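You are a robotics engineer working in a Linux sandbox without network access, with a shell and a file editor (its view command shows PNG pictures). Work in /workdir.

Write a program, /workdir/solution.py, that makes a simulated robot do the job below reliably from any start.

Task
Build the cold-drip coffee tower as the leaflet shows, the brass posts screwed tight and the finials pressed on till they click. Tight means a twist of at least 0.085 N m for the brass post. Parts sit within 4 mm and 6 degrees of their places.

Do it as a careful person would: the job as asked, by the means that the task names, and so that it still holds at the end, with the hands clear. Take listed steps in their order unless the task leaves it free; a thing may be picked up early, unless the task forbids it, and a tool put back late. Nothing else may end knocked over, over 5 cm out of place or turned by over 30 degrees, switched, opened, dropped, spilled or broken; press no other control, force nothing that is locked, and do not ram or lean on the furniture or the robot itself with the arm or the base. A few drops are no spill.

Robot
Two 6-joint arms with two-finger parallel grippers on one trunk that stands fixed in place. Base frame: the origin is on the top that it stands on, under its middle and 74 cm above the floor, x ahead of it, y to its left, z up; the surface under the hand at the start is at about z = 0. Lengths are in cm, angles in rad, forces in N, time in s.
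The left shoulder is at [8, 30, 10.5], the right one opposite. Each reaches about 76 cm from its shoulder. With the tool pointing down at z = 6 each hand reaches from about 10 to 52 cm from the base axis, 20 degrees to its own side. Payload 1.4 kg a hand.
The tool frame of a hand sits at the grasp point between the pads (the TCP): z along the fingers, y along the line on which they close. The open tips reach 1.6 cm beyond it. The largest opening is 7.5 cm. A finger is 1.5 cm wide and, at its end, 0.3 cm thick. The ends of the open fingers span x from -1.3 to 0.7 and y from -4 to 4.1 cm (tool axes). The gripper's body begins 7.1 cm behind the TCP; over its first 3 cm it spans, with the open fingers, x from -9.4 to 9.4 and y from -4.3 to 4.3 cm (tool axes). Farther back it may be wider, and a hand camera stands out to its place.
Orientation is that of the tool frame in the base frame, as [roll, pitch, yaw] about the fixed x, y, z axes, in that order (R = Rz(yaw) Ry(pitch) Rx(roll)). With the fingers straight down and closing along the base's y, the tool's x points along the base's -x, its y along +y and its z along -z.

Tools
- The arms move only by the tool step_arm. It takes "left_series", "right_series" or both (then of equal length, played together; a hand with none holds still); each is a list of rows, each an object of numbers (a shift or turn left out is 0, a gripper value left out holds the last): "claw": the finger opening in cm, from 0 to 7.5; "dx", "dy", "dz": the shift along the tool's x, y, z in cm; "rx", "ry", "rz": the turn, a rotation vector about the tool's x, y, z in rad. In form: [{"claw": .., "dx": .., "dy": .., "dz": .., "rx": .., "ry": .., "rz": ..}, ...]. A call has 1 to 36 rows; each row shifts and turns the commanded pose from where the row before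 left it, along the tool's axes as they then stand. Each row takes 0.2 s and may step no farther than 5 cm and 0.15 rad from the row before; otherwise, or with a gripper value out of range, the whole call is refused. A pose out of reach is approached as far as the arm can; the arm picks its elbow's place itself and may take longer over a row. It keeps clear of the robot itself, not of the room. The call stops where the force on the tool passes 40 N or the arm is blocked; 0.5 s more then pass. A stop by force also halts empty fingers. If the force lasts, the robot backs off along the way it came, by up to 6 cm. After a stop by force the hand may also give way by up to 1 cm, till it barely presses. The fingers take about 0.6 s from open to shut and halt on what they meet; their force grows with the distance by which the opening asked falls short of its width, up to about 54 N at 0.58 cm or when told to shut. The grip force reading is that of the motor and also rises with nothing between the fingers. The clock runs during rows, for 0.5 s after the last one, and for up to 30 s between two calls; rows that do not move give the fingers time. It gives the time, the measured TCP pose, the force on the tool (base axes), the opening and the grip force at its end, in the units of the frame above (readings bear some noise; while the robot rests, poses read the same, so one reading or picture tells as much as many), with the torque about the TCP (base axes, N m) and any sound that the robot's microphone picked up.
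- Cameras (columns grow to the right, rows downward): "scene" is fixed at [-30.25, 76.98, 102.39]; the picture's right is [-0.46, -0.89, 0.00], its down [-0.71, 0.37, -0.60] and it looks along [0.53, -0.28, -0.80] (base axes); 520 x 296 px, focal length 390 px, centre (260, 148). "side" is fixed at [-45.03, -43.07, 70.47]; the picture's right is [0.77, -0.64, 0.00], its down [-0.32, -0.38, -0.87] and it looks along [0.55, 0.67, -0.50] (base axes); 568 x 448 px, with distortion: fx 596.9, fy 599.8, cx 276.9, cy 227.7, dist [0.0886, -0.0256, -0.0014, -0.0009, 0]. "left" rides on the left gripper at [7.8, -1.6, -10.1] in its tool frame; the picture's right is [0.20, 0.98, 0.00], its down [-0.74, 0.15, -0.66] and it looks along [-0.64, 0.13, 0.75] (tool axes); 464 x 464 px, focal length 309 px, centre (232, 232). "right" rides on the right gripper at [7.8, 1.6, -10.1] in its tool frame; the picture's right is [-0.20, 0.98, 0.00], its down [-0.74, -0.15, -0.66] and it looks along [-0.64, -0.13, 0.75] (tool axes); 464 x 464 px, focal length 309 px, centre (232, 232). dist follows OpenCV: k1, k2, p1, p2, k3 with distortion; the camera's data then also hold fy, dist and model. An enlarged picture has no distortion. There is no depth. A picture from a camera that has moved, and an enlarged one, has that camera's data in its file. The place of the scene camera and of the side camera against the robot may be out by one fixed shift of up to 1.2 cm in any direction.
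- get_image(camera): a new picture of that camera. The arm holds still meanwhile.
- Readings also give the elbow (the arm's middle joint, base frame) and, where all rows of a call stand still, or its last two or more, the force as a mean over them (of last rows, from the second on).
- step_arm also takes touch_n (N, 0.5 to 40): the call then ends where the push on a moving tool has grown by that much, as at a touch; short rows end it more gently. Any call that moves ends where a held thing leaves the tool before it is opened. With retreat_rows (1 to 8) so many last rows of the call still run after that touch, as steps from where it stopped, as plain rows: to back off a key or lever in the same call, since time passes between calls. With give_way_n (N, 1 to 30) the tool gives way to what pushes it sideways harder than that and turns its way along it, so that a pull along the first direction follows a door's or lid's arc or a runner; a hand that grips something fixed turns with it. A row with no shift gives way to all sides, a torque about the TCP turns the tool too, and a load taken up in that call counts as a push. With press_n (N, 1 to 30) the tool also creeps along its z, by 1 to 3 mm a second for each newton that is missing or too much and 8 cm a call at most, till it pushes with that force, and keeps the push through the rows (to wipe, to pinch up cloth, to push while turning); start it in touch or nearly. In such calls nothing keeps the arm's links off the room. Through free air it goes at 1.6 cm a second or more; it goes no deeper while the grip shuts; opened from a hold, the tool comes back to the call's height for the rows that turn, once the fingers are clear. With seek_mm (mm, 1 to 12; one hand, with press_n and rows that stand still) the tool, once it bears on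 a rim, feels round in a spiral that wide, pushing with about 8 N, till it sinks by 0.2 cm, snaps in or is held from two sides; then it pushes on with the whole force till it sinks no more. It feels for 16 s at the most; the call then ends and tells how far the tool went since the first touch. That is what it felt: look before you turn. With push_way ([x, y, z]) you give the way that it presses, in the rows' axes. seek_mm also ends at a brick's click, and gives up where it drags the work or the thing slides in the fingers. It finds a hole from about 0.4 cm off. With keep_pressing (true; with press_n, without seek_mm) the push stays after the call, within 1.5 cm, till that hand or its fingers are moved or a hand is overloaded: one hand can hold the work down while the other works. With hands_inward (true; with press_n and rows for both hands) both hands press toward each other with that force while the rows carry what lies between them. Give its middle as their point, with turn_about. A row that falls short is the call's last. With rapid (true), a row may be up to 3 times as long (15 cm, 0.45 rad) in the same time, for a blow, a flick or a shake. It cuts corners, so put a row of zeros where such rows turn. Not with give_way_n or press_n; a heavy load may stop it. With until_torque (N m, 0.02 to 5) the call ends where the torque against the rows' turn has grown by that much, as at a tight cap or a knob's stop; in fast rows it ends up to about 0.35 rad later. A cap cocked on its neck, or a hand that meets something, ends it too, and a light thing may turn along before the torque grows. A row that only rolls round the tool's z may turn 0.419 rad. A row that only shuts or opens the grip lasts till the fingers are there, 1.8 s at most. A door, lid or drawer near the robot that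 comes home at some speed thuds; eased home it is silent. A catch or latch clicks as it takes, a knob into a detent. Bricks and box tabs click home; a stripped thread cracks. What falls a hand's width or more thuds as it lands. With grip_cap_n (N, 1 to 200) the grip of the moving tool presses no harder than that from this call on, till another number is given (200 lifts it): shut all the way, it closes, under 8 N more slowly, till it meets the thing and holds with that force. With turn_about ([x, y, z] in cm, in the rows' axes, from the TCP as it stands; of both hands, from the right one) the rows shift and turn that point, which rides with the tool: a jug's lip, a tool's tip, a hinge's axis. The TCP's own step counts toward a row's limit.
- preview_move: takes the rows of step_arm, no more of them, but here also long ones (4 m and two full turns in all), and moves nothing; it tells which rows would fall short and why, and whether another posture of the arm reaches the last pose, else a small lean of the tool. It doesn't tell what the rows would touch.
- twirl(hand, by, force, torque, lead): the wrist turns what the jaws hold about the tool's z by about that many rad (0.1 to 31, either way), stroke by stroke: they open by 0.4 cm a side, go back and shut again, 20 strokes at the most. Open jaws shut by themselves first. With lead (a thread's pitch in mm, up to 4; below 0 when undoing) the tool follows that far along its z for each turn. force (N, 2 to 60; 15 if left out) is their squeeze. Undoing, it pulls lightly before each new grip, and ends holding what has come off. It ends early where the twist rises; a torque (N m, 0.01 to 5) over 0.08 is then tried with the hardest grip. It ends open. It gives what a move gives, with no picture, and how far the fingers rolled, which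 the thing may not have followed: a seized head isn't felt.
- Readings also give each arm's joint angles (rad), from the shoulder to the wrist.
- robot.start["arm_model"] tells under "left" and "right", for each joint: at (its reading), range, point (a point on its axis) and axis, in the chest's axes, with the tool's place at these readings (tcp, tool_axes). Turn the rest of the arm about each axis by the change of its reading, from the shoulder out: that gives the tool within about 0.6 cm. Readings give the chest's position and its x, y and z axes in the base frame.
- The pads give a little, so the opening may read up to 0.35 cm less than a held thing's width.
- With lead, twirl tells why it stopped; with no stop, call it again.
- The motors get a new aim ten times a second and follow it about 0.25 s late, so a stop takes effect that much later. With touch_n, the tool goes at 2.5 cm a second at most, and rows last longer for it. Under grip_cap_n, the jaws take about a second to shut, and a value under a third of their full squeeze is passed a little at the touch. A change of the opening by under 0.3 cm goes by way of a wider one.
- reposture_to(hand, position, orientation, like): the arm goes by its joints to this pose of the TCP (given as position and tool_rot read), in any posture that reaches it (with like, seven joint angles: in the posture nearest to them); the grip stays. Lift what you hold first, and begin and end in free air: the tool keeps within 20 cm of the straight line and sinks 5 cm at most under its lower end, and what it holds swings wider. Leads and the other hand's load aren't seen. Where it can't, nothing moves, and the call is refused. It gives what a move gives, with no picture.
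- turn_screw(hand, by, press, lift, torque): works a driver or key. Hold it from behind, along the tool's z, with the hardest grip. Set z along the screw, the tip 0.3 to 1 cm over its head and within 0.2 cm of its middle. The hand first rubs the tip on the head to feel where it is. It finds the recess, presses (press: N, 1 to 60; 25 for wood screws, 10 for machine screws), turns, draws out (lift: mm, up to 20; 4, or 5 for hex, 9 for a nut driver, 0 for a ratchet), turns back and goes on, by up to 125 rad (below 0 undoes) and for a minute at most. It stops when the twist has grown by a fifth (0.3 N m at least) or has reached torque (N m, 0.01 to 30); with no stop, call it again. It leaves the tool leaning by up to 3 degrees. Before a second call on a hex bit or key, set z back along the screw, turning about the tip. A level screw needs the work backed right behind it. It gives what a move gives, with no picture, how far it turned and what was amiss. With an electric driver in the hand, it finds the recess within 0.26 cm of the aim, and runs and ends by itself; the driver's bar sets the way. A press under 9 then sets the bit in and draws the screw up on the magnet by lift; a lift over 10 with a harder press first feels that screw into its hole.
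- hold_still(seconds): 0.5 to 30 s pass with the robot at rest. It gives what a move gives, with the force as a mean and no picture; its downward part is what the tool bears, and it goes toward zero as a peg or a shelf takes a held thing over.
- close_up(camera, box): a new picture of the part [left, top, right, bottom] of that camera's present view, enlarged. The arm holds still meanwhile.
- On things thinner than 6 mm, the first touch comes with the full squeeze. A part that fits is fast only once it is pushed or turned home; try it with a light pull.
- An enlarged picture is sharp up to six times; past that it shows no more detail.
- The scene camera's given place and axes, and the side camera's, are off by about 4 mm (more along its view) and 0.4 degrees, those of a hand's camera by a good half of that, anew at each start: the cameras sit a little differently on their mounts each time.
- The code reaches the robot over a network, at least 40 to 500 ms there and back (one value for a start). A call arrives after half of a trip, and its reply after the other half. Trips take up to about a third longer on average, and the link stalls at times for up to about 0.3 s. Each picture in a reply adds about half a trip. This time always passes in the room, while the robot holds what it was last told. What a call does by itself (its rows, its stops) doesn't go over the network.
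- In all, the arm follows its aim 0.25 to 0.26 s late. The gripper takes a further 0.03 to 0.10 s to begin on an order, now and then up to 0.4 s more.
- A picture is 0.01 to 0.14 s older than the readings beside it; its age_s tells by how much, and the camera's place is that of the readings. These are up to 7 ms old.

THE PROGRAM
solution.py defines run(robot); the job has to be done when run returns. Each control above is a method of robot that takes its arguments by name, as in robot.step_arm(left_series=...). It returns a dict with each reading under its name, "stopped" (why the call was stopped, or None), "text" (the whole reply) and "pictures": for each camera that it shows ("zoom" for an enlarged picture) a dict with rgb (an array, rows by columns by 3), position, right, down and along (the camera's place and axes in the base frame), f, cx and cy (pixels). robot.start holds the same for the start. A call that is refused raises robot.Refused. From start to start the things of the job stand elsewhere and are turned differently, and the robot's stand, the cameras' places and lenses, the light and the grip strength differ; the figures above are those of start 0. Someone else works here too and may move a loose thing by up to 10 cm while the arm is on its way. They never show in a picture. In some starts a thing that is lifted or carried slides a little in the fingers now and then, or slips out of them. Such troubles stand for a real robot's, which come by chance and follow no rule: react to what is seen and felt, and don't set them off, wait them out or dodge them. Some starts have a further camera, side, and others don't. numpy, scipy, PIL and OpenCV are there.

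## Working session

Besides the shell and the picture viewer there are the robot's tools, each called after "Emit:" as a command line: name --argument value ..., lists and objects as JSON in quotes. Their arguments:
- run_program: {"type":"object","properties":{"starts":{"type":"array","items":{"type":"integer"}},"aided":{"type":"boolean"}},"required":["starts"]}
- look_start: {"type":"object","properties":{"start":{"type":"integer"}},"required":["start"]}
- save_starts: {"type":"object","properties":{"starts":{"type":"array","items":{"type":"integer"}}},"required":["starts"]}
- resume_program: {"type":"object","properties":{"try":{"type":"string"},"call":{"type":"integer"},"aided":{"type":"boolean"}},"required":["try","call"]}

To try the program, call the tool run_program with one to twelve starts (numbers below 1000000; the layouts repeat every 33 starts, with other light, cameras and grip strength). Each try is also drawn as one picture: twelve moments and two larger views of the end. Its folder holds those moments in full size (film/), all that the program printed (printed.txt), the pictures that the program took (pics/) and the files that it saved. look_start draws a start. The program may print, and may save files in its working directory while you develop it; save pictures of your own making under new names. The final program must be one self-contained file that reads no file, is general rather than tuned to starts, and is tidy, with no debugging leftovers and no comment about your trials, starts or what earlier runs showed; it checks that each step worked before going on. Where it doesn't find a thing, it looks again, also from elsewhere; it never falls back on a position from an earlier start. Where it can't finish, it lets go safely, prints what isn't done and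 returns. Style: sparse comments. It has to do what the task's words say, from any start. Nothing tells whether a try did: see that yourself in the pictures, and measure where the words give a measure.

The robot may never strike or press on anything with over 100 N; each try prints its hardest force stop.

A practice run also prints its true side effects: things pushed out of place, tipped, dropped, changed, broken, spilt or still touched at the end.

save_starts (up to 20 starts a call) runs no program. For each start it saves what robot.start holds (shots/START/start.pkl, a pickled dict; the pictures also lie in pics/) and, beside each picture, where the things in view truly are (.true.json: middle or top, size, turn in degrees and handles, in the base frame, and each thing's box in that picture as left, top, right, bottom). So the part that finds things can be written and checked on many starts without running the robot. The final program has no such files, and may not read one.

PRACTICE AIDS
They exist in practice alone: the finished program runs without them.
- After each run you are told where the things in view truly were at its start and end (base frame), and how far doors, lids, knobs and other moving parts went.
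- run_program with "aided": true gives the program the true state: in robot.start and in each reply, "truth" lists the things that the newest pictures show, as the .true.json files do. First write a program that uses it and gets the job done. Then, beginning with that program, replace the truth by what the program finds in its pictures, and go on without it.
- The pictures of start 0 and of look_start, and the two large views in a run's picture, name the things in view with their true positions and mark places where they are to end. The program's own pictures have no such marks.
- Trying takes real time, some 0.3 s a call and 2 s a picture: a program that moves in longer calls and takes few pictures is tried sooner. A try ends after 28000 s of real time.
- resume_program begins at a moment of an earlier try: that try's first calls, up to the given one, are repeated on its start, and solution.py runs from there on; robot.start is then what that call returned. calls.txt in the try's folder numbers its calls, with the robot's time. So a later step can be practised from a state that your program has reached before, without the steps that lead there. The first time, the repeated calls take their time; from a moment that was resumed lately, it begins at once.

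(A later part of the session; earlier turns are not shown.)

```bash
cd /workdir && cat src/h_job.py
```

```text
# ---------------------------------------------------------------- the job

class Builder(Bench):
    def __init__(self, robot):
        super().__init__(robot)
        self.setbacks = 0

    def whim(self):
        """A random cost, so that what has failed is tried in another way."""
        return 0.4 * self.setbacks * self.rng.random()

    def built(self, kind):
        return [part for part in self.parts if part.kind == kind and part.state == 'built']

    def holder(self):
        return next((arm for arm in self.arms.values() if arm.load), None)

    def loose(self, kind):
        return [part for part in self.parts if part.kind == kind and part.state == 'loose']

    def nearest_arms(self, part):
        return sorted(self.arms.values(), key=lambda arm: norm(arm.foot - part.position()))

    # -------- planning

    def plan(self, sources, seat):
        """The stations at which a hand takes a part and sets it down: at the seat or, if no one grip serves well, on the table."""
        @functools.cache
        def space(arm, place):
            lifted = [place.parent] if place in sources else [source.parent for source in sources if source.parent.way]
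            return self.space(arm, lifted, True, 0.05)

        @functools.cache
        def choices(hand, place):
            arm, (_, grip) = hands[hand]
            yaw = yaw_of((place.parent if place in sources else self.base).pose())
            return stations(space(arm, place), place, grip, yaw + HEADINGS, self.whim)

        def leg(origins, goal):
            options = []
            for hand, (_, (lean, _)) in enumerate(hands):
                extra = 0.5 * ((lean - 22 * DEG) / (25 * DEG)) ** 2 + self.whim()
                for origin in origins if choices(hand, goal) else []:
                    turns = len(HEADINGS) // 3 if seat.kind == 'deck' and origin.parent and goal.parent else 1
                    options += [(extra, *[[station for k, station in choices(hand, place).items() if k % turns == turn]
                                          for place in (origin, goal)]) for turn in range(turns)]
            return best_pair(options)

        def tight(route):
            return sum(station.tight() for station in route) if route else 9

        hands = list(itertools.product(self.arms.values(), grips_of(seat.kind)))
        best = leg(sources, seat)
        if tight(best):
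            ends = [best_of([s for hand in range(len(hands)) for place in places for s in choices(hand, place).values()])
                    for places in (sources, [seat])]
            for place in self.free_places(seat.kind, list(self.arms.values())) if all(ends) else []:
                if tight(best) > tight(ends) and (first := leg(sources, place)) and (second := leg([place], seat)):
                    best = min(best, first + second, key=tight)
        if not best:
            raise Trouble(f'no way to carry the {seat.kind}')
        return best[:2]

    def free_places(self, kind, arms):
        """Clear places on the table, those first that suit these arms best."""
        space = self.space(arms[0], alone=True)
        spots = SPOTS[REACHED] * [1, 1, 0]
        room = np.array([(norm((space.points - spot)[:, :2], axis=1) - space.radii)[space.points[:, 2] < 20].min() for spot in spots])
        inside = (spots[:, :2] @ space.fence[:, :2].T + space.fence[:, 2]).max(1) < 2 - RADIUS[kind]
        cost = sum(((norm((spots - arm.foot)[:, :2], axis=1) - 30) / 12) ** 2 for arm in arms) - np.minimum(room - RADIUS[kind], 7) / 2
        order = [k for k in np.argsort(cost) if inside[k] and room[k] > RADIUS[kind] + 2]
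        return [Place(kind, None, spots[k], open_way(kind, 0, 0.3)) for k in order[:14]]

    def access(self, part, coming=()):
        """0 if a hand can take the part well with these further points in the way, 1 if barely, 2 if not at all."""
        place, grade = place_of(part), 2
        spaces = [self.space(arm, [part], True, 0.05, coming) for arm in self.nearest_arms(part)]
        for (_, grip), space in itertools.product(sorted(grips_of(part.kind), key=lambda grip: abs(grip[0] - 28 * DEG)), spaces):
            if best := best_of(stations(space, place, grip, HEADINGS[::2], float).values()):
                grade = int(best.tight())
            if grade == 0:
                break
        return grade

    def plan_delivery(self, arm, place):
        grip, yaw = inverse(arm.load.relative()), yaw_of(self.base.pose())
        headings = yaw + (heading_of(grip) + np.arange(3) * 120 * DEG if place.kind == 'deck' and place.parent else HEADINGS)
        return best_of(stations(self.space(arm, alone=True, spare=0.03), place, grip, headings, self.whim).values())

    # -------- taking

    def approach(self, station, postures=()):
        """Takes the hand over the station, with the other arm out of the way of these postures too."""
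        arm = station.arm
        postures = [*np.linspace(arm.q, station.top, 4), station.way[0][1], *postures]
        self.make_way(self.other(arm), np.vstack([station.space.body(q) for q in postures]))
        self.go(arm, station.top, None if arm.load else station.place.opening)

    def rise(self, arm, place):
        """Lifts the hand out of the column over a place."""
        lowest = apply(arm.pose(), TIPS)[:, 2].min() - GRIPS[place.kind][0]
        pivot = np.r_[place.point()[:2], lowest]
        done = lowest - place.point()[2]
        space = self.space(arm, spare=0.0)
        for top in np.arange(place.top - done, 0.3, -1.0):
            way = space.column(arm.pose(), pivot, np.linspace(0, top, int(top) + 2)[1:], place.plumb - done - 0.3)
            if way:
                self.follow(arm, [pose for pose, _ in way], step=2.0)
                return

    def reach_round(self, station, postures=()):
        """Brings the open fingers round the part, and makes sure on the way that it is still where it was thought."""
        arm, place, part, point = station.arm, station.place, station.place.parent, station.place.point()
        over, height = HEIGHT[place.kind] - GRIPS[place.kind][0] + 1.0, place.top + 0.1
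        self.approach(station, postures)
        try:
            for stop in [over, -1] if place.top > over + 2.5 else [-1]:
                self.look(arm)
                if not part.matched:
                    self.doubt(part)
                    raise Trouble(f'the {part.kind} is not where it was')
                station = Station(self.space(arm, [part], spare=0.015), place, station.heading, station.grip)
                if part.kind != place.kind or norm(place.point() - point) > 1.5 or station.rooms.min() < -0.1:
                    raise Trouble(f'the {place.kind} has to be taken in another way')
                heights = [h for h in station.heights[::-1] if stop < h < height] + [stop] * (stop > 0)
                self.follow(arm, [station.pose_at(h) for h in heights], step=1.8, rest=1)
                height = stop
        except Trouble:
            self.rise(arm, Place(place.kind, None, point, place.way))
            raise

    def take(self, station):
        arm, place, part = station.arm, station.place, station.place.parent
        self.reach_round(station)
        self.claw(arm, 0, 25 if part.kind in GLASSES else 200)
        if not -0.5 < arm.width - GRIPS[part.kind][1] < 0.35:
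            self.claw(arm, place.opening)
            self.rise(arm, place)
            self.doubt(part)
            raise Trouble(f'the fingers missed the {part.kind}')
        place = Place(part.kind, None, place.point(), place.way)
        if part.kind == 'deck' and 1 < part.position()[2] < 2:
            self.rests.append(np.c_[part.position()[:2] + np.vstack([circle(r, 12) for r in (1.5, 3.5, 5.5)]), np.full(36, 1.4)])
        self.in_rack.pop(part, None)
        self.known_free += list(part.position()[:2] + circle(max(RADIUS[part.kind], 4), 8))
        part.attach(arm)
        part.loosen([0.07, 0.3, 0.07, 1 * DEG, 1 * DEG, 1 * DEG], at(PINCH))
        middle = apply(part.relative(), station.grip[:3, 3] * [0, 0, 1])
        if part.kind != 'deck':
            self.est.measure(part.motion_against(arm, arm.pose() @ at(middle))[1:2], [-middle[1]], [0.05])
        arm.load, part.state, part.width, part.way = part, 'held', arm.width, None
        self.rise(arm, place)

    # -------- setting down

    def hold_pose(self, station, height, shift=(0, 0), turn=0.0):
        """The pose of the tool at which its load is upright at that height over the place."""
        place, grip = station.place, inverse(station.arm.load.relative())
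        yaw = station.heading - heading_of(grip)
        if place.kind == 'deck' and place.parent:
            yaw += wrap(yaw_of(self.base.pose()) - yaw, 120 * DEG)
        return at(place.point() + (*shift, height), yaw + turn) @ grip

    def height_over(self, station):
        """The height of the load over the place, with what the arm bends under a push."""
        return (station.arm.load.position() - station.place.point())[2] + 0.02 * max(station.arm.force[2] - 3, 0)

    def look_closely(self, arm, part, place):
        radius = RADIUS[part.kind] + 1.5
        ring = np.c_[circle(radius, 8), np.zeros(8)]
        return self.look(arm, np.vstack([ring + part.position() + UP * min(HEIGHT[part.kind], 4), ring + place.point()]))

    def line_up(self, station, height, shift):
        arm, part = station.arm, station.arm.load
        for attempt in range(4):
            self.follow(arm, [self.hold_pose(station, height, shift)], step=1.0, rest=1)
            self.look_closely(arm, part, station.place)
            self.see_load(arm)
            wanted = self.hold_pose(station, height, shift) @ part.relative()
            points = np.c_[BOLTS, np.zeros(3)] if part.kind == 'deck' else np.zeros((1, 3))
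            miss = apply(wanted, points) - apply(part.pose(), points)
            if norm(miss[:, :2], axis=1).max() < 0.07 + 0.02 * attempt + 0.04 * (len(points) > 1) and tilt_of(part.pose()) < 1.5 * DEG:
                return

    def see_load(self, arm):
        if not arm.load.matched:
            arm.load.loosen(SLIDE, at(PINCH))
            self.look(arm)
            if not arm.load.matched:
                raise Trouble(f'the {arm.load.kind} is not seen in the fingers')

    def lower(self, station, floor, shift):
        """Lowers the load in short steps till it bears on something. Tells whether it got down to that height."""
        arm, goal = station.arm, self.height_over(station)
        while goal > floor - 0.2 and not self.clicked:
            near = any(goal - 1.0 < z < goal + 0.3 for z in station.place.entries + [floor])
            goal = max(goal - (0.35 if near else 0.8), floor - 0.2)
            self.follow(arm, [self.hold_pose(station, goal, shift)], step=0.5, free=False, rest=1)
            if arm.force[2] > TOUCH:
                return self.clicked or self.height_over(station) < floor + 0.33
        return True

    def twist(self, station, shift):
        """Turns the load to and fro while it bears lightly, so that it finds its hole."""
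        height = self.height_over(station) - 0.3
        poses = [self.hold_pose(station, height, shift, turn) for turn in (0, -0.1, -0.2, -0.1, 0, 0.1, 0.2, 0.1, 0)]
        self.follow(station.arm, poses, step=1.0, turn=0.08, free=False, rest=1)

    def insert(self, station):
        entries, floor = station.place.entries, station.place.floor
        for entry, below in zip(entries, [entry + HOVER for entry in entries[1:]] + [floor]):
            for shift in np.vstack([np.zeros((2, 2)), circle(0.12, 4)[[0, 2, 1, 3]] @ rz(station.heading)[:2, :2].T]):
                self.line_up(station, entry + HOVER, shift)
                if self.lower(station, below, shift):
                    break
                if RADIUS[station.place.kind] < 1:
                    self.twist(station, shift)
                    if self.lower(station, below, shift):
                        break
            else:
                raise Trouble(f'the {station.place.kind} does not go in')

    def press_home(self, arm):
        """Pushes the load straight down, harder and harder, till it clicks."""
        for force in range(10, 34, 4):
            if not self.clicked and norm(arm.force) < 28:
                self.play(arm, [pushing(arm.q, arm.frames(), arm.load.position(), force)], step=8, free=False, rest=2)
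        if not self.clicked:
            raise Trouble('the finial did not click')

    def bring_down(self, station):
        arm, place = station.arm, station.place
        above = [pose for pose, height in zip(station.poses, station.heights) if height > place.plumb + 0.01]
        self.follow(arm, above[::-1], step=1.8)
        if place.parent:
            self.insert(station)
        else:
            self.line_up(station, HOVER + 0.3, (0, 0))
            self.lower(station, -0.05, (0, 0))
        if place.kind == 'finial' and place.parent:
            self.press_home(arm)
        if arm.force[2] > TOUCH:
            self.follow(arm, [self.hold_pose(station, self.height_over(station) - 0.05)], step=0.5, free=False, rest=1)

    def set_down(self, station):
        arm, place, part = station.arm, station.place, station.arm.load
        self.approach(station)
        tower = [other for other, line in self.look(arm).items() if other.state == 'built' and len(line.uv) > 30]
        if place.parent and tower and not any(other.matched for other in tower):
            self.find_tower(arm)
            raise Trouble('the tower is not where it was')
        self.see_load(arm)
        station = Station(self.space(arm, spare=0.01), place, station.heading, inverse(part.relative()))
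        if station.rooms.min() < -0.1:
            raise Trouble(f'the {part.kind} has to be set down in another way')
        self.clicked = False
        try:
            self.bring_down(station)
        except Trouble:
            if not (self.clicked and arm.load):
                self.rise(arm, place)
                raise
        yaw = yaw_of(part.pose())
        self.claw(arm, place.opening)
        arm.load, part.state = None, 'loose'
        if place.parent:
            self.base.loosen(spread(0.03, 0, 0, 0.2))
            part.way = place.way
            part.reset(place.parent, at(place.offset, yaw - yaw_of(place.parent.pose())), spread(0.15, 0.35, 2.5, 1))
        else:
            part.reset(None, at(place.offset, yaw), spread(0.2, 0.03, 0.3, 1.5))
        self.rise(arm, place)
        return part

    def find_tower(self, arm):
        self.base.loosen(spread(4, 0, 0, 8))
        for _ in range(3):
            self.look(arm)
            if self.base.matched:
                return
            self.peek([arm], apply(self.base.pose(), SURFACE['base'][::7]), None, 60)

    def confirm(self, arm, part, place):
        """Checks by sight that a part sits in its place."""
        for attempt in range(3):
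            if attempt:
                self.peek([arm], apply(part.pose(), SURFACE[part.kind][::7]), None, 45)
            else:
                self.look(arm)
            M = part.relative()
            miss = M[:3, 3] - place.offset
            if part.matched and part.parent is place.parent and norm(miss[:2]) < 0.36 and abs(miss[2]) < 0.3 and tilt_of(M) < 4 * DEG:
                return
        if part.state == 'built':
            part.state = 'loose'
        if not part.matched:
            self.lose(part)
        raise Trouble(f'the {part.kind} does not sit in its place')

    def settle(self, part, place, slack_):
        """Takes into the estimate that a part rests in its place."""
        M = part.relative()
        miss = np.r_[M[:3, 3] - place.offset, np.cross(UP, M[:3, 2])[:2]]
        G = part.motion_against(place.parent, place.parent.pose() @ at(M[:3, 3]))[:5]
        self.est.measure(G, -miss, spread(slack_, 0.05, 0.4, 0)[:5])

    # -------- screwing

    def plan_strokes(self, post):
        """The station from which the post can be turned farthest, and the headings of a stroke."""
        best, least, place = None, np.inf, place_of(post)
        for arm in self.arms.values():
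            space, point = self.space(arm, [post], True), place.point()
            for lean in LEANS[1:8]:
                run, grip, extra = [], grip_of('brass', lean), 1.5 * lean + self.whim() + norm((point - arm.foot)[:2]) / 50
                for heading in bearing(arm.side, point) + np.arange(120, -121, -10) * DEG if extra - 3.6 < least else []:
                    q = space.aim(at(point, heading) @ grip)
                    run = run + [heading] if q is not None and slack(q) > 0.1 and space.clearance(q, place.opening) > 0.8 else []
                    cost = extra - min(len(run) * 10 * DEG, 3.6)
                    if len(run) > 4 and cost < least:
                        start = best_of([Station(space, place, h, grip, point, 0.3 * (run[0] - h)) for h in run[::2]])
                        if start:
                            best, least = (start, np.array(run)), cost
        if not best:
            raise Trouble('no way to turn the brass post')
        return best

    def tighten(self, post):
        """Turns the post stroke by stroke till it stops the hand twice running."""
        station, sweep = self.plan_strokes(post)
        arm, place, stops = station.arm, station.place, 0

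        def heading():
            return sweep.mean() + wrap(heading_of(arm.pose()) - sweep.mean())

        def turn_to(goal, sink=0.0, turn=0.135, **options):
            headings = np.linspace(heading(), goal, int(abs(goal - heading()) / 0.15) + 2)[1:]
            return self.follow(arm, [at(place.point() - UP * sink, h) @ station.grip for h in headings], 4, turn, **options)

        self.reach_round(station, [q for h in sweep[::3] if (q := station.space.aim(at(place.point(), h) @ station.grip)) is not None])
        try:
            for _ in range(int(45 / np.ptp(sweep)) + 4):
                if stops == 0 or heading() - sweep[-1] < 0.8:
                    turn_to(min(sweep[0], sweep[-1] + 1.2) if stops else sweep[0])
                self.claw(arm, 0, 200)
                if arm.width < 1.2:
                    raise Trouble('the fingers missed the brass post')
                before = heading()
                stopped = turn_to(sweep[-1], 0.12, 0.06 if stops else 0.135, free=False, until_torque=0.16 if stops else 0.12)
                post.turned += before - heading()
                stops = 0 if not stopped else stops + 1 if before - heading() < 0.6 else 1
                self.claw(arm, place.opening)
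                if stops > 1 and post.turned > 14 or stops > 4:
                    return arm
            raise Trouble('the brass post does not get tight')
        finally:
            if arm.width < place.opening - 0.5:
                self.claw(arm, place.opening)
            turn_to(station.heading)
            self.rise(arm, place)

    # -------- the steps

    def put_aside(self, arm):
        for place in self.free_places(arm.load.kind, [arm]):
            if station := self.plan_delivery(arm, place):
                return self.set_down(station)
        raise Trouble(f'no place to put the {arm.load.kind} down')

    def carry(self, sources, place):
        """Takes a part for the place. Tells whether it is now in the hand; if not, it was set down on the way there."""
        start, end = self.plan(sources, place)
        self.take(start)
        if end.place.parent:
            return True
        self.set_down(self.plan_delivery(start.arm, end.place) or end)
        return False

    def clear_behind(self, seat):
        """Brings parts forward that could not be reached well once the seat is filled."""
        coming = [seat.point() + SURFACE[seat.kind]]
        for part in self.parts:
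            if part.state == 'loose' and part.kind != 'valve' and not part.way and 0 < self.access(part, coming) > self.access(part):
                for place in self.free_places(part.kind, self.nearest_arms(self.base)[:1])[:1]:
                    self.carry([place_of(part)], place)

    def fetch(self, seat):
        """Gets a part for the seat into a hand that can set it there."""
        for _ in range(3):
            self.search(lambda: not any(part.ever_seen and part.kind == seat.kind for part in self.missing()), 10)
            if not self.search(lambda: self.loose(seat.kind)):
                raise Trouble(f'the {seat.kind} is not found')
            parts = self.loose(seat.kind)
            if self.carry([place_of(part) for part in [part for part in parts if part.way] or parts], seat):
                return
        raise Trouble(f'no way to carry the {seat.kind}')

    def fit(self, seat):
        """Carries out one step of the leaflet, with new attempts where something goes wrong."""
        self.setbacks, part = 0, None
        while True:
            try:
                if not part or part.state != 'built':
                    if self.holder() and self.holder().load.kind != seat.kind:
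                        self.put_aside(self.holder())
                    if not self.holder():
                        if self.setbacks < 4:
                            self.clear_behind(seat)
                        self.fetch(seat)
                    arm = self.holder()
                    station = self.plan_delivery(arm, seat)
                    if not station or self.setbacks % 4 == 3 and seat.kind != 'valve':
                        self.put_aside(arm)
                        raise Trouble(f'the {seat.kind} has to be taken anew')
                    part = self.set_down(station)
                    part.state = 'built'
                    self.confirm(arm, part, seat)
                if part.kind == 'brass':
                    arm, home = self.tighten(part), Place(seat.kind, self.base, seat.offset - UP * THREAD)
                    part.reset(self.base, at(home.offset), spread(0.05, 0.3, 0.5, 0))
                    self.base.loosen(spread(0.1, 0, 0, 1))
                    self.confirm(arm, part, home)
                    return self.settle(part, home, 0.02)
                return self.settle(part, seat, 0.1)
            except Trouble as trouble:
                self.setbacks += 1
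                if self.setbacks > 9:
                    raise
                print(f'{trouble}; trying again')

    def seat_for(self, kind):
        """The next free seat for that kind of part."""
        if kind == 'brass':
            seats = [Place(kind, self.base, (*xy, 2.4 + THREAD)) for xy in BOLTS]
        elif kind == 'deck':
            seats = [Place(kind, self.base, (0, 0, 21.4 if self.built(kind) else 11.6))]
        else:
            below, z = RESTS_ON[kind]
            parents = sorted(self.built(below), key=lambda part: -part.position()[2])
            seats = [Place(kind, parent, (0, 0, z)) for parent in (parents if kind in ('black', 'finial') else parents[:1])]
        seats = [seat for seat in seats if all(norm(part.position() - seat.point()) > 2 for part in self.built(kind))]
        return max(seats, key=lambda seat: norm((seat.point() - self.nearest_arms(self.base)[0].foot)[:2]))

    def find_studs(self):
        for _ in range(6):
            if self.base.sharpest < 0.11:
                self.base.state = 'built'
                return
            if not self.search(lambda: self.base.state != 'missing'):
                break
            self.peek(self.arms.values(), np.c_[circle(6, 6), np.zeros(6)] + self.base.middle(), None, 36)
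        raise Trouble('the studs of the base are not seen')

    def leave(self):
        """Lets go of whatever is held and takes both hands away from the tower."""
        for arm in self.arms.values():
            with contextlib.suppress(Trouble):
                if arm.load:
                    self.put_aside(arm)
            with contextlib.suppress(Trouble):
                self.make_way(arm, self.base.position() + np.array([(*p, z) for p in circle(8, 12) for z in range(0, 33, 4)]))


RESTS_ON = {
    'beaker': ('base', 1.25), 'collar': ('beaker', 6.7), 'narrow': ('deck', -0.55), 'filter': ('narrow', 1.8),
    'spreader': ('narrow', 5.9), 'black': ('brass', 10.2), 'finial': ('black', 9.8), 'wide': ('deck', -0.75),
    'valve': ('wide', 0.3), 'lid': ('wide', 6.5),
}
LEAFLET = [*['brass'] * 3, 'beaker', 'collar', 'deck', 'narrow', 'filter', 'spreader', *['black'] * 3, 'deck', *['finial'] * 3,
           'wide', 'valve', 'lid']


def run(robot):
    builder, steps = Builder(robot), list(LEAFLET)
    try:
        builder.survey()
        builder.find_studs()
        while steps:
            builder.fit(builder.seat_for(steps[0]))
            steps.pop(0)
    except (Trouble, robot.Refused) as trouble:
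        print(f'Stopped: {trouble}. Not done: {", ".join(steps)}.')
    builder.leave()
```

```bash
cd /workdir && cat dev/wrap.py dev/exp6.py dev/mk.py dev/ed.py dev/sum.sh dev/ctx.sh dev/keep.sh dev/mocks.sh; ls dev data runs
```

```text
# ======== development wrapper ========
import pickle, sys, time, traceback, io, os, json
np.set_printoptions(precision=2, suppress=True, linewidth=200)
_G = globals()
CFG = dict(until=99, resume=None, views=True, calls=1000, pics=290, cpu=420); _T0 = [0]
#CFG#
_NAMES={'tall glass beaker':'beaker','beaker collar':'collar','narrow coffee glass':'narrow','stemmed steel filter':'filter','steel drip spreader':'spreader','wide water glass':'wide','wooden water lid':'lid','brass drip valve':'valve','round deck':'deck','black post':'black','brass post':'brass','brass finial':'finial'}
class _P(pickle.Pickler):
    def persistent_id(s, o):
        if isinstance(o, type) and _G.get(o.__name__) is o and o.__module__ == Bench.__module__: return o.__name__
        if isinstance(o, Spy): return '@robot'
class _U(pickle.Unpickler):
    robot = None
    def persistent_load(s, n): return s.robot if n == '@robot' else _G[n]
def _dump(o, f):
    with open(f, 'wb') as h: _P(h).dump(o)
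def _load(f, robot=None):
    u = _U(open(f, 'rb')); u.robot = robot; return u.load()
_LOG = [None]
def log(*a):
    if _LOG[0] is None: _LOG[0] = open('log.txt', 'w', buffering=1)
    _print(*a, file=_LOG[0])
_print = print
def print(*a):
    log('##', *a)
class Spy:
    def __init__(s, robot):
        s.r, s.start, s.Refused, s.n, s.t, s.truth, s.pics = robot, robot.start, robot.Refused, 0, 0, None, 0
    def __getattr__(s, name):
        def f(**kw):
            if s.n > CFG['calls'] or s.pics > CFG['pics'] or time.process_time() - _T0[0] > CFG['cpu']: raise KeyError('dev cap')
            r = getattr(s.r, name)(**kw); s.n += 1
            if 'time_s' in r: s.t = r['time_s']
            if name in ('get_image', 'close_up'): s.truth = r.get('truth'); s.pics += 1
            else:
                side = 'left' if 'left_series' in kw else 'right'
                extra = [l for l in r["text"].split("\n") if l and "joints allow" not in l and not l.startswith(('right_', 'left_', 'chest', 'time', 'truth'))]
                rows = kw.get(side + '_series', [])
                log(f'   {s.n} t{s.t:.0f} {name[:4]} {side[0]} n{len(rows)}', 'claw %.1f' % rows[0]['claw'] if rows and 'claw' in rows[0] else '', {k: v for k, v in kw.items() if 'series' not in k} or '',
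                    r[side + '_position'], 'F', r[side + '_contact_force'], 'Tz', r[side + '_wrist_torque'][2], 'w', r[side + '_width'], r[side + '_finger_force'], r['stopped'] or '', ' | '.join(extra)[:300])
            return r
        return f
def _draw(pic, lines, blocks=()):
    sc = 1.5 if pic.size.max() < 700 else 1
    im = cv2.resize(pic.rgb[:, :, ::-1], None, fx=sc, fy=sc, interpolation=cv2.INTER_CUBIC)
    im = np.ascontiguousarray(np.clip(255 * (np.clip(im, 0, 255) / 255.) ** 0.75, 0, 255).astype(np.uint8))
    for l in lines:
        for x, y in l.uv: cv2.circle(im, (int((x * sc - .5) * 16), int((y * sc - .5) * 16)), 9, (0, 255, 0) if l.quality > .42 else (0, 0, 255), -1, cv2.LINE_AA, 4)
        cv2.putText(im, '%s %.2f' % (l.part.kind[:5], l.quality), tuple(int(v) for v in np.clip(l.uv.max(0) * sc, 0, im.shape[1] - 70)), 0, 0.4, (255, 255, 0), 1)
    return im
def _true(b, part):
    c = [t for t in b.robot.truth or [] if _NAMES.get(t['name']) == part.kind]
    c = [(norm(np.array(t['centre']) - apply(part.pose(), UP * (HEIGHT[part.kind] if part.kind != 'base' else 0) / 2)), t) for t in c]
    return min(c, key=lambda a: a[0])[1] if c else None
Picture.__getstate__ = lambda s: {k: v for k, v in s.__dict__.items() if k not in ('rgb', 'smooth', 'levels', 'known')}
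def _ps(s, d): s.__dict__.update(d); s.known = np.ones(s.size[::-1], bool)
Picture.__setstate__ = _ps
def _pc(s):
    o = Picture.__new__(Picture); o.__dict__.update(s.__dict__); return o
Picture.__copy__ = _pc
_MOVES = []
_rows = Arm.rows
def rows(a, path):
    out = _rows(a, path); a.dbg = (a.q.copy(), np.array(path), joints_for(a.side, a.command)); return out
Arm.rows = rows
_play = Bench.play
def play(b, arm, path, *a, **k):
    out = _play(b, arm, path, *a, **k)
    _MOVES.append(dict(n=b.robot.n, side=arm.side, q0=arm.dbg[0], path=arm.dbg[1][-4:], cmd=arm.dbg[2], q=arm.q.copy(), F=arm.force, free=k.get('free', True), rest=k.get('rest', 0), stopped=out, load=arm.load and arm.load.kind, play=arm.play, expected=arm.expected, reading=arm.reading, moves=arm.free_moves)); arm.dbg = None
    return out
Bench.play = play
_study = Bench.study
def study(b, name, data):
    if CFG['views']:
        os.makedirs('looks', exist_ok=True)
        _dump((b, name, dict(data, rgb=None) if name in SIDES else data, b.robot.pics, b.robot.truth), 'looks/%04d.pkl' % b.robot.n)
    t0 = time.process_time(); out = _study(b, name, data)
    log(f'   {b.robot.n} look {name} f{data["f"]:.0f} cpu{time.process_time() - t0:.1f}', ' '.join('%s%s:%.2f/%d' % (p.kind[:5], p.state[0].upper(), l.quality, 100 * len(l.uv) / l.whole) for p, l in out.items()) or 'REJECTED', 'MISSING' if b.missing() else '', *[p.kind for p in b.missing()])
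    for p in out:
        if p.state == 'held' and (t := _true(b, p)): log('      held est-true', p.middle() - t['centre'], 'tilt est %.1f true' % (tilt_of(p.pose()) / DEG), t['tilt'], 'true', t['centre'])
    if CFG['views']:
        os.makedirs('views', exist_ok=True)
        cv2.imwrite('views/%04d.jpg' % b.robot.n, _draw(Picture(b.cameras[name], data), out.values()), [cv2.IMWRITE_JPEG_QUALITY, 80])
    return out
Bench.study = study
def _say(x):
    if isinstance(x, Station): return 'St(%s %s h%.0f lean%.0f cost%.1f at %s)' % (x.arm.side[0], x.place.kind, wrap(x.heading) / DEG, np.arccos(-x.grip[2, 2]) / DEG, x.price, x.place.point())
    if isinstance(x, Place): return 'Place(%s %s)' % (x.kind, x.point())
    if isinstance(x, Part): return 'Part(%s %s tilt %.1f)' % (x.kind, x.position(), tilt_of(x.pose()) / DEG)
    if isinstance(x, Arm): return x.side
    if isinstance(x, (float, np.floating)): return '%.2f' % x
    if isinstance(x, tuple) and isinstance(x[-1], np.ndarray): return _say(x[0]) + str(x[1][[0, -1]] / DEG)
    if isinstance(x, (list, tuple)) and x and isinstance(x[0], Station): return '[%s .. %s]' % (_say(x[0]), _say(x[-1]))
    if isinstance(x, list) and x and isinstance(x[0], Place): return _say(x[0])
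    if isinstance(x, (bool, int, str, type(None))) or isinstance(x, np.ndarray) and x.size < 4: return str(x)
    return ''
def _trace(cls, name, after=None):
    f = getattr(cls, name)
    def g(b, *a, **k):
        t0 = time.process_time()
        if after is not _off: log(f' > {name}', *map(_say, a))
        out = f(b, *a, **k)
        if after: log(f' < {name}', _say(out), after(b, *a), 'cpu%.1f' % (time.process_time() - t0))
        return out
    setattr(cls, name, g)
def _off(b, st, *a):
    p = st.arm.load
    return 'off %s h %.2f tilt %.1f' % (p.position() - st.place.point(), b.height_over(st), tilt_of(p.pose()) / DEG) if p else ''
for _n in ('take', 'set_down', 'tighten', 'put_aside', 'find_tower', 'peek', 'lose', 'press_home', 'carry'): _trace(Builder, _n)
for _n in ('line_up', 'lower', 'twist'): _trace(Builder, _n, _off)
for _n in ('plan', 'plan_strokes'): _trace(Builder, _n, lambda *a: '')
_trace(Builder, 'confirm', lambda b, arm, p, pl, *a: 'miss %s tilt %.1f' % (p.relative()[:3, 3] - pl.offset, tilt_of(p.relative()) / DEG))
def run(robot):
    spy = Spy(robot); steps = list(LEAFLET); b = None
    try:
        if CFG['resume']:
            S = int(os.getcwd().split('start')[-1].split('_')[0]); run_, k = CFG['resume'][S]
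            b, steps, spy.n = _load('/workdir/runs/%03d_start%d/ck%02d.pkl' % (run_, S, k), spy)
        else:
            b = Builder(spy); b.survey(); b.find_studs()
            log('SURVEY', spy.n, 't', spy.t, 'pics', spy.pics, 'cpu %.0f' % time.process_time(), *[_say(p) for p in b.parts], 'yaw %.1f' % (yaw_of(b.base.pose()) / DEG))
        while True:
            k = len(LEAFLET) - len(steps)
            _dump((b, steps, spy.n), 'ck%02d.pkl' % k)
            if not steps or k >= CFG['until']: break
            log(f'STEP {k} {steps[0]} call {spy.n} t {spy.t} cpu {time.process_time():.0f}')
            b.fit(b.seat_for(steps[0])); steps.pop(0)
    except (Trouble, robot.Refused) as trouble:
        log(traceback.format_exc()); _print('Stopped:', trouble)
    except Exception:
        log(traceback.format_exc()); _print(traceback.format_exc()[-300:])
    try:
        if b and CFG['until'] > 20: b.leave()
    except Exception: log(traceback.format_exc())
    pickle.dump(_MOVES, open('moves.pkl', 'wb'))
    log('END', len(LEAFLET) - len(steps), 'calls', spy.n, 't', spy.t, 'cpu %.0f' % time.process_time())
    _print('steps', len(LEAFLET) - len(steps), 'calls', spy.n, 'pics', spy.pics, 'cpu %.0f' % time.process_time())

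def run(robot):
    spy = Spy(robot); S = int(os.getcwd().split('start')[-1].split('_')[0]); rng = np.random.default_rng(S)
    sets = [['finial','black','lid','narrow','finial'], ['filter','brass','finial','collar','beaker'], ['valve','finial','spreader','wide','black'], ['brass','filter','deck','valve','narrow']]
    b = Builder(spy); b.survey()
    for kind in sets[S % 4]:
        try:
            b.setbacks = 0
            sources = [place_of(p) for p in b.loose(kind)]
            if not sources: continue
            arms = b.nearest_arms(sources[0].parent)[:1]
            for place in b.free_places(kind, arms)[:4]:
                try: start, end = b.plan(sources, place); break
                except Trouble: pass
            else: continue
            b.take(start); arm = start.arm; part = arm.load
            st = b.plan_delivery(arm, end.place) or end
            b.approach(st); b.look(arm)
            h = rng.choice([0, 5, 12])
            way = b.space(arm).column(arm.pose(), part.position(), [h + 0.01], -1)
            if way: b.follow(arm, [way[0][0]], step=3)
            p0 = part.position()
            rows = [{'dy': 1.5}, {'dy': 2.5, 'claw': float(min(arm.width + 1.5, 7.5))}, {'dy': 1.5}, {'dy': 0.0}]
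            r = b.call('step_arm', **{arm.side + '_series': rows}); arm.lose_command()
            arm.load, part.state = None, 'missing'
            b.parts.remove(part)
            b.call('hold_still', seconds=3)
            pts = p0 * [1, 1, 0] + np.c_[np.vstack([circle(r, 8) for r in (3, 8, 14)]), np.ones(24)]
            c = None
            for k in range(3):
                b.peek([arm], pts, None, 60)
                ts = [t for t in spy.truth or [] if _NAMES.get(t['name']) == kind and all(norm(np.array(t['centre']) - o.middle()) > 1.5 for o in b.known())]
                if ts:
                    t = min(ts, key=lambda t: norm(np.array(t['centre'])[:2] - p0[:2])); c = t
                    pts = np.array(t['centre']) + np.c_[circle(5, 8), np.zeros(8)]
            if c:
                b.rests.append(np.array(c['centre']) + np.c_[circle(RADIUS[kind] if kind not in ('brass','black','valve') else 5, 12), np.zeros(12)])
            _print(kind, 'from', p0.round(0), c and (c['centre'], c['tilt'], c['yaw']), 'heard' in r['text'] and r['text'].split('heard')[1][:12])
            log('DROP', kind, spy.n, p0, json.dumps(c))
        except Trouble as t:
            _print(kind, t)
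            if b.holder(): break
        except Exception:
            _print(traceback.format_exc()[-400:]); break
    for name in b.cameras:
        if name not in SIDES: b.overview(name, REACHED * (SPOTS[:, 0] < 66))
import sys,glob
src=''.join(open(f).read() for f in sorted(glob.glob('/workdir/src/[a-z]_*.py')))
if sys.argv[1:]!=['final']: src+=open('/workdir/dev/wrap.py').read().replace('#CFG#','CFG.update(%s)'%','.join(sys.argv[1:]))
compile(src,'solution.py','exec');open('/workdir/solution.py','w').write(src);print(len(src.split('\n')),'lines')
def sub(f,a,b,n=1):
    f='/workdir/src/'+f if '/' not in f else f
    s=open(f).read(); assert s.count(a)>=1,(f,a); assert n==0 or s.count(a)==1,('ambiguous',a); open(f,'w').write(s.replace(a,b))
def between(f,a,b,new):
    f='/workdir/src/'+f if '/' not in f else f
    s=open(f).read(); assert s.count(a)==1,(f,a,s.count(a)); i=s.index(a); j=s.index(b,i+len(a)) if b else len(s); open(f,'w').write(s[:i]+new+s[j:])
#!/bin/bash
for d in /workdir/data/$1/*/; do echo "== $(basename $d) $(grep ^END $d/log.txt)"; awk '/^STEP/{st=$2} /^##/{k=st" "substr($0,4,100); sub(/; trying again/,"",k); c[k]++; if(c[k]==1) o[n++]=k} /leant on/{l++} /heard: /{if($0!~/snap/){match($0,/heard: [a-z, ]*/); h=h" ["st" "substr($0,RSTART+7,RLENGTH-7)"]"}} END{for(i=0;i<n&&i<7;i++) print "  ",c[o[i]]"x", o[i]; if(l||h) print "   leant",l+0,h}' $d/log.txt; done
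#!/bin/bash
# ctx.sh RUN/S pattern before after [nth]
f=/workdir/data/$1/log.txt; n=$(grep -n "$2" $f | sed -n "${5:-1}p" | cut -d: -f1); sed -n "$((n-$3)),$((n+$4))p" $f | sed -e 's/ Tz [-0-9.]* / /' -e 's/  */ /g' | cut -c1-${W:-190}
#!/bin/bash
# keep.sh NNN: copy what matters of a run to data/
for d in /workdir/runs/$1_start*; do s=${d##*start}; mkdir -p /workdir/data/$1/$s; cp -rl $d/{looks,pics,views,log.txt,moves.pkl} $d/ck*.pkl /workdir/data/$1/$s/ 2>/dev/null; done
#!/bin/bash
# mocks.sh RUN S...
export OMP_NUM_THREADS=1; r=$1; shift
printf "%s\n" "$@" | xargs -P2 -n1 timeout 280 python /workdir/dev/mock.py $r 2>&1 | cut -c1-330
data:
014_start15
015_start1
015_start13
015_start17
015_start19
015_start21
015_start23
015_start27
015_start3
015_start30
015_start4
015_start6
015_start7
020
022
023
024

dev:
ba.py
ba1.py
ba2.py
base.py
cal.py
ctx.sh
ed.py
exp1.py
exp2.py
exp3.py
exp4.py
exp5.py
exp6.py
geo.json
geo.py
keep.sh
lib1.py
lk.py
mk.py
mock.py
mock0.py
mocks.sh
off.py
slide_eval.py
slides.py
sum.sh
tour1.py
tour2.py
tour3.py
tour4.py
tour5.py
tour6.py
wrap.py
zoom.py

runs:
003_start1
004_start0
005_start0
006_start0
007_start0
007_start14
007_start26
008_start0
009_start0
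009_start1
009_start11
009_start12
009_start2
009_start3
009_start4
009_start5
009_start6
009_start7
009_start8
009_start9
010_start0
011_start0
012_start0
013_start1
013_start12
013_start2
013_start6
013_start7
013_start9
014_start1
014_start13
014_start15
014_start19
014_start21
014_start23
014_start27
014_start3
014_start30
014_start4
014_start6
014_start7
015_start1
015_start13
015_start17
015_start19
015_start21
015_start23
015_start27
015_start3
015_start30
015_start4
015_start6
015_start7
016_start0
017_start0
017_start1
017_start3
017_start4
018_start0
019_start0
019_start1
019_start3
019_start4
020_start0
020_start1
020_start3
020_start4
021_start0
022_start0
022_start1
022_start11
022_start12
022_start2
022_start3
022_start4
022_start5
022_start6
022_start7
022_start8
022_start9
023_start13
023_start14
023_start15
023_start16
023_start17
023_start18
023_start19
023_start20
023_start21
023_start22
023_start23
023_start24
024_start25
024_start26
024_start27
024_start28
024_start29
024_start30
024_start31
024_start32
```

```bash
cd /workdir && cat dev/mock.py dev/lk.py dev/slide_eval.py dev/zoom.py; df -h /workdir | tail -1; du -sh data runs
```

```text
"""kinematic dry run from a survey checkpoint: python dev/mock.py RUN S [S..]"""
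import sys,os,subprocess,json,pickle
src=''.join(open(f).read() for f in sorted(__import__('glob').glob('/workdir/src/[a-z]_*.py')))+open('/workdir/dev/wrap.py').read().replace('#CFG#','CFG.update(views=False,pics=999)')
open('/tmp/mock_sol.py','w').write(src);exec(compile(src,'/tmp/mock_sol.py','exec'))
class Refused(Exception): pass
class R:
    Refused=Refused
    def __init__(s,b):
        s.start={};s.t=0;s.b=b
        s.M={k:links(k,a.q)[6] for k,a in b.arms.items()};s.w={k:7.5 for k in SIDES};s.turn=0
        for k,a in b.arms.items(): a.command=a.reading=s.M[k]
    def step_arm(s,**kw):
        out=dict(stopped=None,text='');b=s.b
        for k in SIDES:
            rows=kw.get(k+'_series',[]);assert len(rows)<=36
            for r in rows:
                d=np.array([r.get(a,0.) for a in('dx','dy','dz','rx','ry','rz')]);assert norm(d[:3])<=5 and norm(d[3:])<=0.15
                if 'until_torque' in kw:
                    s.turn+=norm(d[3:])
                    if s.turn>20.6: out['stopped']='torque';break
                s.M[k]=s.M[k]@frame(rot(d[3:]),d[:3]);s.t+=0.2
                assert slack(joints_for(k,s.M[k]))>-0.03,(k,joints_for(k,s.M[k]))
                if 'claw' in r:
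                    s.w[k]=r['claw']
                    if r['claw']==0: s.w[k]=GRIPS[min([p for p in b.parts if p.kind in GRIPS and (p.state=='loose' or p.kind=='brass')],key=lambda p:norm(p.position()+UP*GRIPS[p.kind][0]-b.arms[k].position())-(4.4 if p.kind=='deck' else 0)).kind][1]
            if b.arms[k].load and b.arms[k].load.kind=='brass': s.turn=0
            q=joints_for(k,s.M[k]);g=SIDES[k]
            out.update({k+'_position':[float(v) for v in s.M[k][:3,3].round(2)],k+'_tool_rot':list(Rotation.from_matrix(s.M[k][:3,:3]).as_euler('xyz')),k+'_width':s.w[k],k+'_joint angles':[-g*q[0],q[1],0,q[2]+np.pi/2,q[3],g*q[4]+np.pi/2,-g*q[5]],k+'_contact_force':[0,0,0],k+'_wrist_torque':[0,0,0],k+'_finger_force':0})
        s.t+=0.5;out['time_s']=round(s.t,1)
        return out
    def get_image(s,camera): return dict(pictures={camera:None})
    def close_up(s,camera,box): return dict(pictures={'zoom':None})
def study(b,name,data):
    for p in b.parts: p.matched=True
    return {}
Bench.study=study
Builder.press_home=lambda b,arm:None
FRICTION[:]=0;BACKLASH[0]=1e-9
def load(run_,S,k=0):
    b,steps,n=_load(f'/workdir/data/{run_}/{S}/ck{k:02d}.pkl',None);b.clicked=False
    for p in b.parts+[b.rack]:
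        for a,v in Part(Filter(),'lid').__dict__.items():
            if not hasattr(p,a): setattr(p,a,v)
    b.robot=Spy(R(b));return b,steps
if __name__=='__main__':
  for S in sys.argv[2:]:
    os.makedirs(f'/tmp/mock{S}',exist_ok=True);os.chdir(f'/tmp/mock{S}');_LOG[0]=None;_T0[0]=time.process_time()
    b,steps=load(sys.argv[1],S)
    try:
        while steps:
            log('STEP',19-len(steps),steps[0]);b.fit(b.seat_for(steps[0]));steps.pop(0)
        b.leave()
    except Exception: log(traceback.format_exc())
    L=open('log.txt').read()
    _print(S,'left',steps[:1],'calls',b.robot.n,'t',b.robot.t,'cpu %.0f'%(time.process_time()-_T0[0]),'takes',L.count('> take'),sorted(set(l for l in L.split('\n') if l.startswith('##') or 'Error' in l)),flush=True)
"""offline access to the looks of a run"""
import sys,os,glob,pickle
_src=''.join(open(f).read() for f in sorted(glob.glob('/workdir/src/[a-z]_*.py')))+open('/workdir/dev/wrap.py').read().replace('#CFG#','CFG.update(views=False)')
open('/tmp/lk_sol.py','w').write(_src);exec(compile(_src,'/tmp/lk_sol.py','exec'))
_LOG[0]=open('/dev/null','w');print=_print
class Dummy: n=0;pics=0;truth=None
def look_at(f):
    b,name,data,k,truth=_load(f,Dummy());d=os.path.dirname(os.path.dirname(f));n=int(os.path.basename(f)[:4])
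    if data['rgb'] is None: data['rgb']=cv2.imread(sorted((p for p in glob.glob(d+'/pics/*.png') if '/000_' not in p),key=lambda p:int(os.path.basename(p).split('_')[0]))[k-1])[:,:,::-1].copy()
    b.robot.truth=truth
    return b,name,data
exec(open('/workdir/dev/lk.py').read())
import re
part_=int(sys.argv[1]);out=[]
for f in sorted(glob.glob('/workdir/data/02[23]/*/log.txt'))[part_::2]:
    d=os.path.dirname(f)
    for l in open(f):
        m=re.match(r'\s+(\d+) look (left|right) f(\d+) .*[a-z]H:',l)
        if not m: continue
        b,name,data=look_at(d+'/looks/%04d.pkl'%int(m.group(1)));part=b.arms[name].load
        if not part: continue
        pic=Picture(b.cameras[name],data);blocks=b.blocks();x,P,local=b.est.x,b.est.P,part.local;R0=part.relative();res=[]
        t0=time.process_time();move=best_slide(pic,part,blocks);t0=time.process_time()-t0
        for mv,sg in ((np.eye(4),0),(np.eye(4),1),(move,0.4)):
            b.est.x,b.est.P,part.local=x.copy(),P.copy(),mv@local
            part.loosen(sg*SLIDE,at(PINCH));ls=track(b.est,[(pic,part)],b.known(),blocks)
            R=part.relative();t=_true(b,part)
            res.append((sum(l.quality for l in ls),sum(len(l.uv)/l.whole for l in ls),norm(apply(R,UP*GRIPS[part.kind][0])-apply(R0,UP*GRIPS[part.kind][0])),np.arccos(min(1,R[:3,2]@R0[:3,2]))/DEG,tilt_of(part.pose())/DEG-(t['tilt'] if t else 0),norm(part.middle()-t['centre']) if t else 9))
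        out.append((d[-6:],int(m.group(1)),part.kind,data['f'],np.array(res),t0))
pickle.dump(out,open('/tmp/slide%d.pkl'%part_,'wb'))
"""zoom.py out kind size looks... : crops round a part, plain and with outline"""
exec(open('/workdir/dev/lk.py').read())
out,kind,size=sys.argv[1],sys.argv[2],float(sys.argv[3]);cols=[]
for f in sys.argv[4:]:
    b,name,data=look_at(f);lines=b.study(name,data);pic=Picture(b.cameras[name],data)
    c=[l for p,l in lines.items() if p.kind==kind]
    if not c: print('none',f);continue
    l=max(c,key=lambda l:(l.part.state=='held',len(l.uv)))
    m=(l.uv.min(0)+l.uv.max(0))/2;h=np.ptp(l.uv,axis=0).max()*size/2;k=300/(2*h)
    A=np.array([[k,0,-(m[0]-h)*k+k/2-.5],[0,k,-(m[1]-h)*k+k/2-.5]])
    im=cv2.warpAffine(pic.rgb[:,:,::-1],A,(300,300),flags=cv2.INTER_CUBIC);im=np.clip(255*(np.clip(im,0,255)/255)**0.7,0,255).astype(np.uint8);im2=im.copy()
    for x,y in (l.uv-m+h)*k-.5: cv2.circle(im2,(int(x*16),int(y*16)),12,(0,255,0),-1,cv2.LINE_AA,4)
    cv2.putText(im2,'%s %.2f'%('/'.join(f.split('/')[-3::2])[:-4],l.quality),(2,12),0,0.45,(255,255,0),1);cols.append(np.vstack([im,im2]))
cv2.imwrite(out,np.hstack(cols))
/dev/vda        252G  6.5G   75G   8% /
2.8G	data
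853M	runs
```

```bash
cd /workdir && dev/sum.sh 023; grep -n "out of reach" data/023/*/log.txt | cut -c1-330 | head -20
```

```text
== 13 END 7 calls 308 t 677.3 cpu 63
   1x 6 the narrow is not where it was
   1x 7 the filter is not where it was
   8x 7 no way to carry the filter
== 14 END 13 calls 713 t 1228.9 cpu 134
   1x 13 the finial does not sit in its place
   1x 13 the finial is not where it was
   5x 13 no way to carry the finial
   1x 13 the finial has to be taken anew
   1x 13 the finial does not go in
   leant 0  [13 pop]
== 15 END 19 calls 664 t 1143.8 cpu 89
   3x 7 the left arm was stopped: out of reach
   1x 7 the filter has to be taken anew
== 16 END 7 calls 321 t 773.2 cpu 66
   9x 7 no way to carry the filter
== 17 END 19 calls 593 t 1102.4 cpu 80
== 18 END 19 calls 609 t 1073.8 cpu 88
== 19 END 19 calls 698 t 1438.5 cpu 94
   7x 15 the fingers missed the finial
   2x 15 the finial is not where it was
== 20 END 15 calls 645 t 1139.7 cpu 111
   1x 14 the finial slipped out of the fingers
   1x 14 the left arm was stopped: out of reach
   4x 15 the finial is not where it was
   1x 15 the left arm was stopped: stopped in row 11 (left hand): the force on the tool passed its limit at 4
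   2x 15 the left arm was stopped: stopped in row 4 (left hand): the force on the tool passed its limit at 40
   1x 15 the left arm was stopped: stopped in row 3 (left hand): the arm was blocked (forearm on something ou
   1x 15 the left arm was stopped: stopped in row 4 (left hand): the arm was blocked; the commanded pose is n
   leant 3  [14 thud ]
== 21 END 11 calls 782 t 1725.0 cpu 188
   1x 3 the beaker has to be taken in another way
   1x 7 the filter is not found
   1x 10 the black slipped out of the fingers
   3x 11 the black is not found
   leant 0  [10 thud ]
== 22 END 2 calls 641 t 1258.6 cpu 150
   1x 1 the brass does not sit in its place
   1x 2 the brass is not where it was
   6x 2 the brass is not found
== 23 END 19 calls 606 t 1050.1 cpu 81
== 24 END 19 calls 630 t 1105.9 cpu 83
   2x 2 the brass is not seen in the fingers
   1x 2 the brass has to be set down in another way
   1x 2 the brass has to be taken anew
   1x 8 the spreader slipped out of the fingers
   leant 0  [8 thud ]
data/023/14/log.txt:1057:   697 t1206 step l n23   [44.14, 22.4, 40.85] F [-1.8, 0.1, -2.3] Tz -0.06 w 1.66 51.3  left hand out of reach, approached as far as the arm can: row 9 (row 9: joint 4 at its end (1 is at the shoulder); short by 1.6 cm and 0.07 rad)
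data/023/15/log.txt:457:   328 t677 step l n5   [2.23, 16.58, 6.79] F [-0.5, 0.3, 2.2] Tz -0.01 w 3.53 0.0  left hand out of reach, approached as far as the arm can: row 2 (row 2: the arm would meet the robot's body; short by 1.1 cm and 0.017 rad)
data/023/15/log.txt:459:## the left arm was stopped: out of reach; trying again
data/023/15/log.txt:466:   332 t683 step l n8   [2.28, 16.84, 7.03] F [-0.9, 0.8, 1.6] Tz -0.02 w 3.53 0.1  left hand out of reach, approached as far as the arm can: row 6 (row 6: the arm would meet the robot's body; short by 0.5 cm and 0.0 rad)
data/023/15/log.txt:468:## the left arm was stopped: out of reach; trying again
data/023/15/log.txt:477:   338 t691 step l n5   [2.34, 16.51, 6.67] F [-1.5, 0.7, 1.5] Tz -0.02 w 3.53 0.1  left hand out of reach, approached as far as the arm can: row 2 (row 2: the arm would meet the robot's body; short by 1.0 cm and 0.017 rad)
data/023/15/log.txt:479:## the left arm was stopped: out of reach; trying again
data/023/19/log.txt:743:   518 t1113 step r n1 claw 3.2  [33.03, -7.66, 25.77] F [0.1, -0.3, -0.2] Tz 0.0 w 3.16 0.1  right hand out of reach, approached as far as the arm can: row 1 (row 1: the arm can't take that pose from this posture; short by 0.0 cm and 0.087 rad)
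data/023/20/log.txt:767:   528 t956 step l n5   [12.38, 18.01, 3.96] F [-0.8, -0.5, 1.6] Tz 0.03 w 4.23 0.1  left hand out of reach, approached as far as the arm can: row 2 (row 2: the arm would meet the robot's body; short by 0.6 cm and 0.0 rad)
data/023/20/log.txt:769:## the left arm was stopped: out of reach; trying again
```

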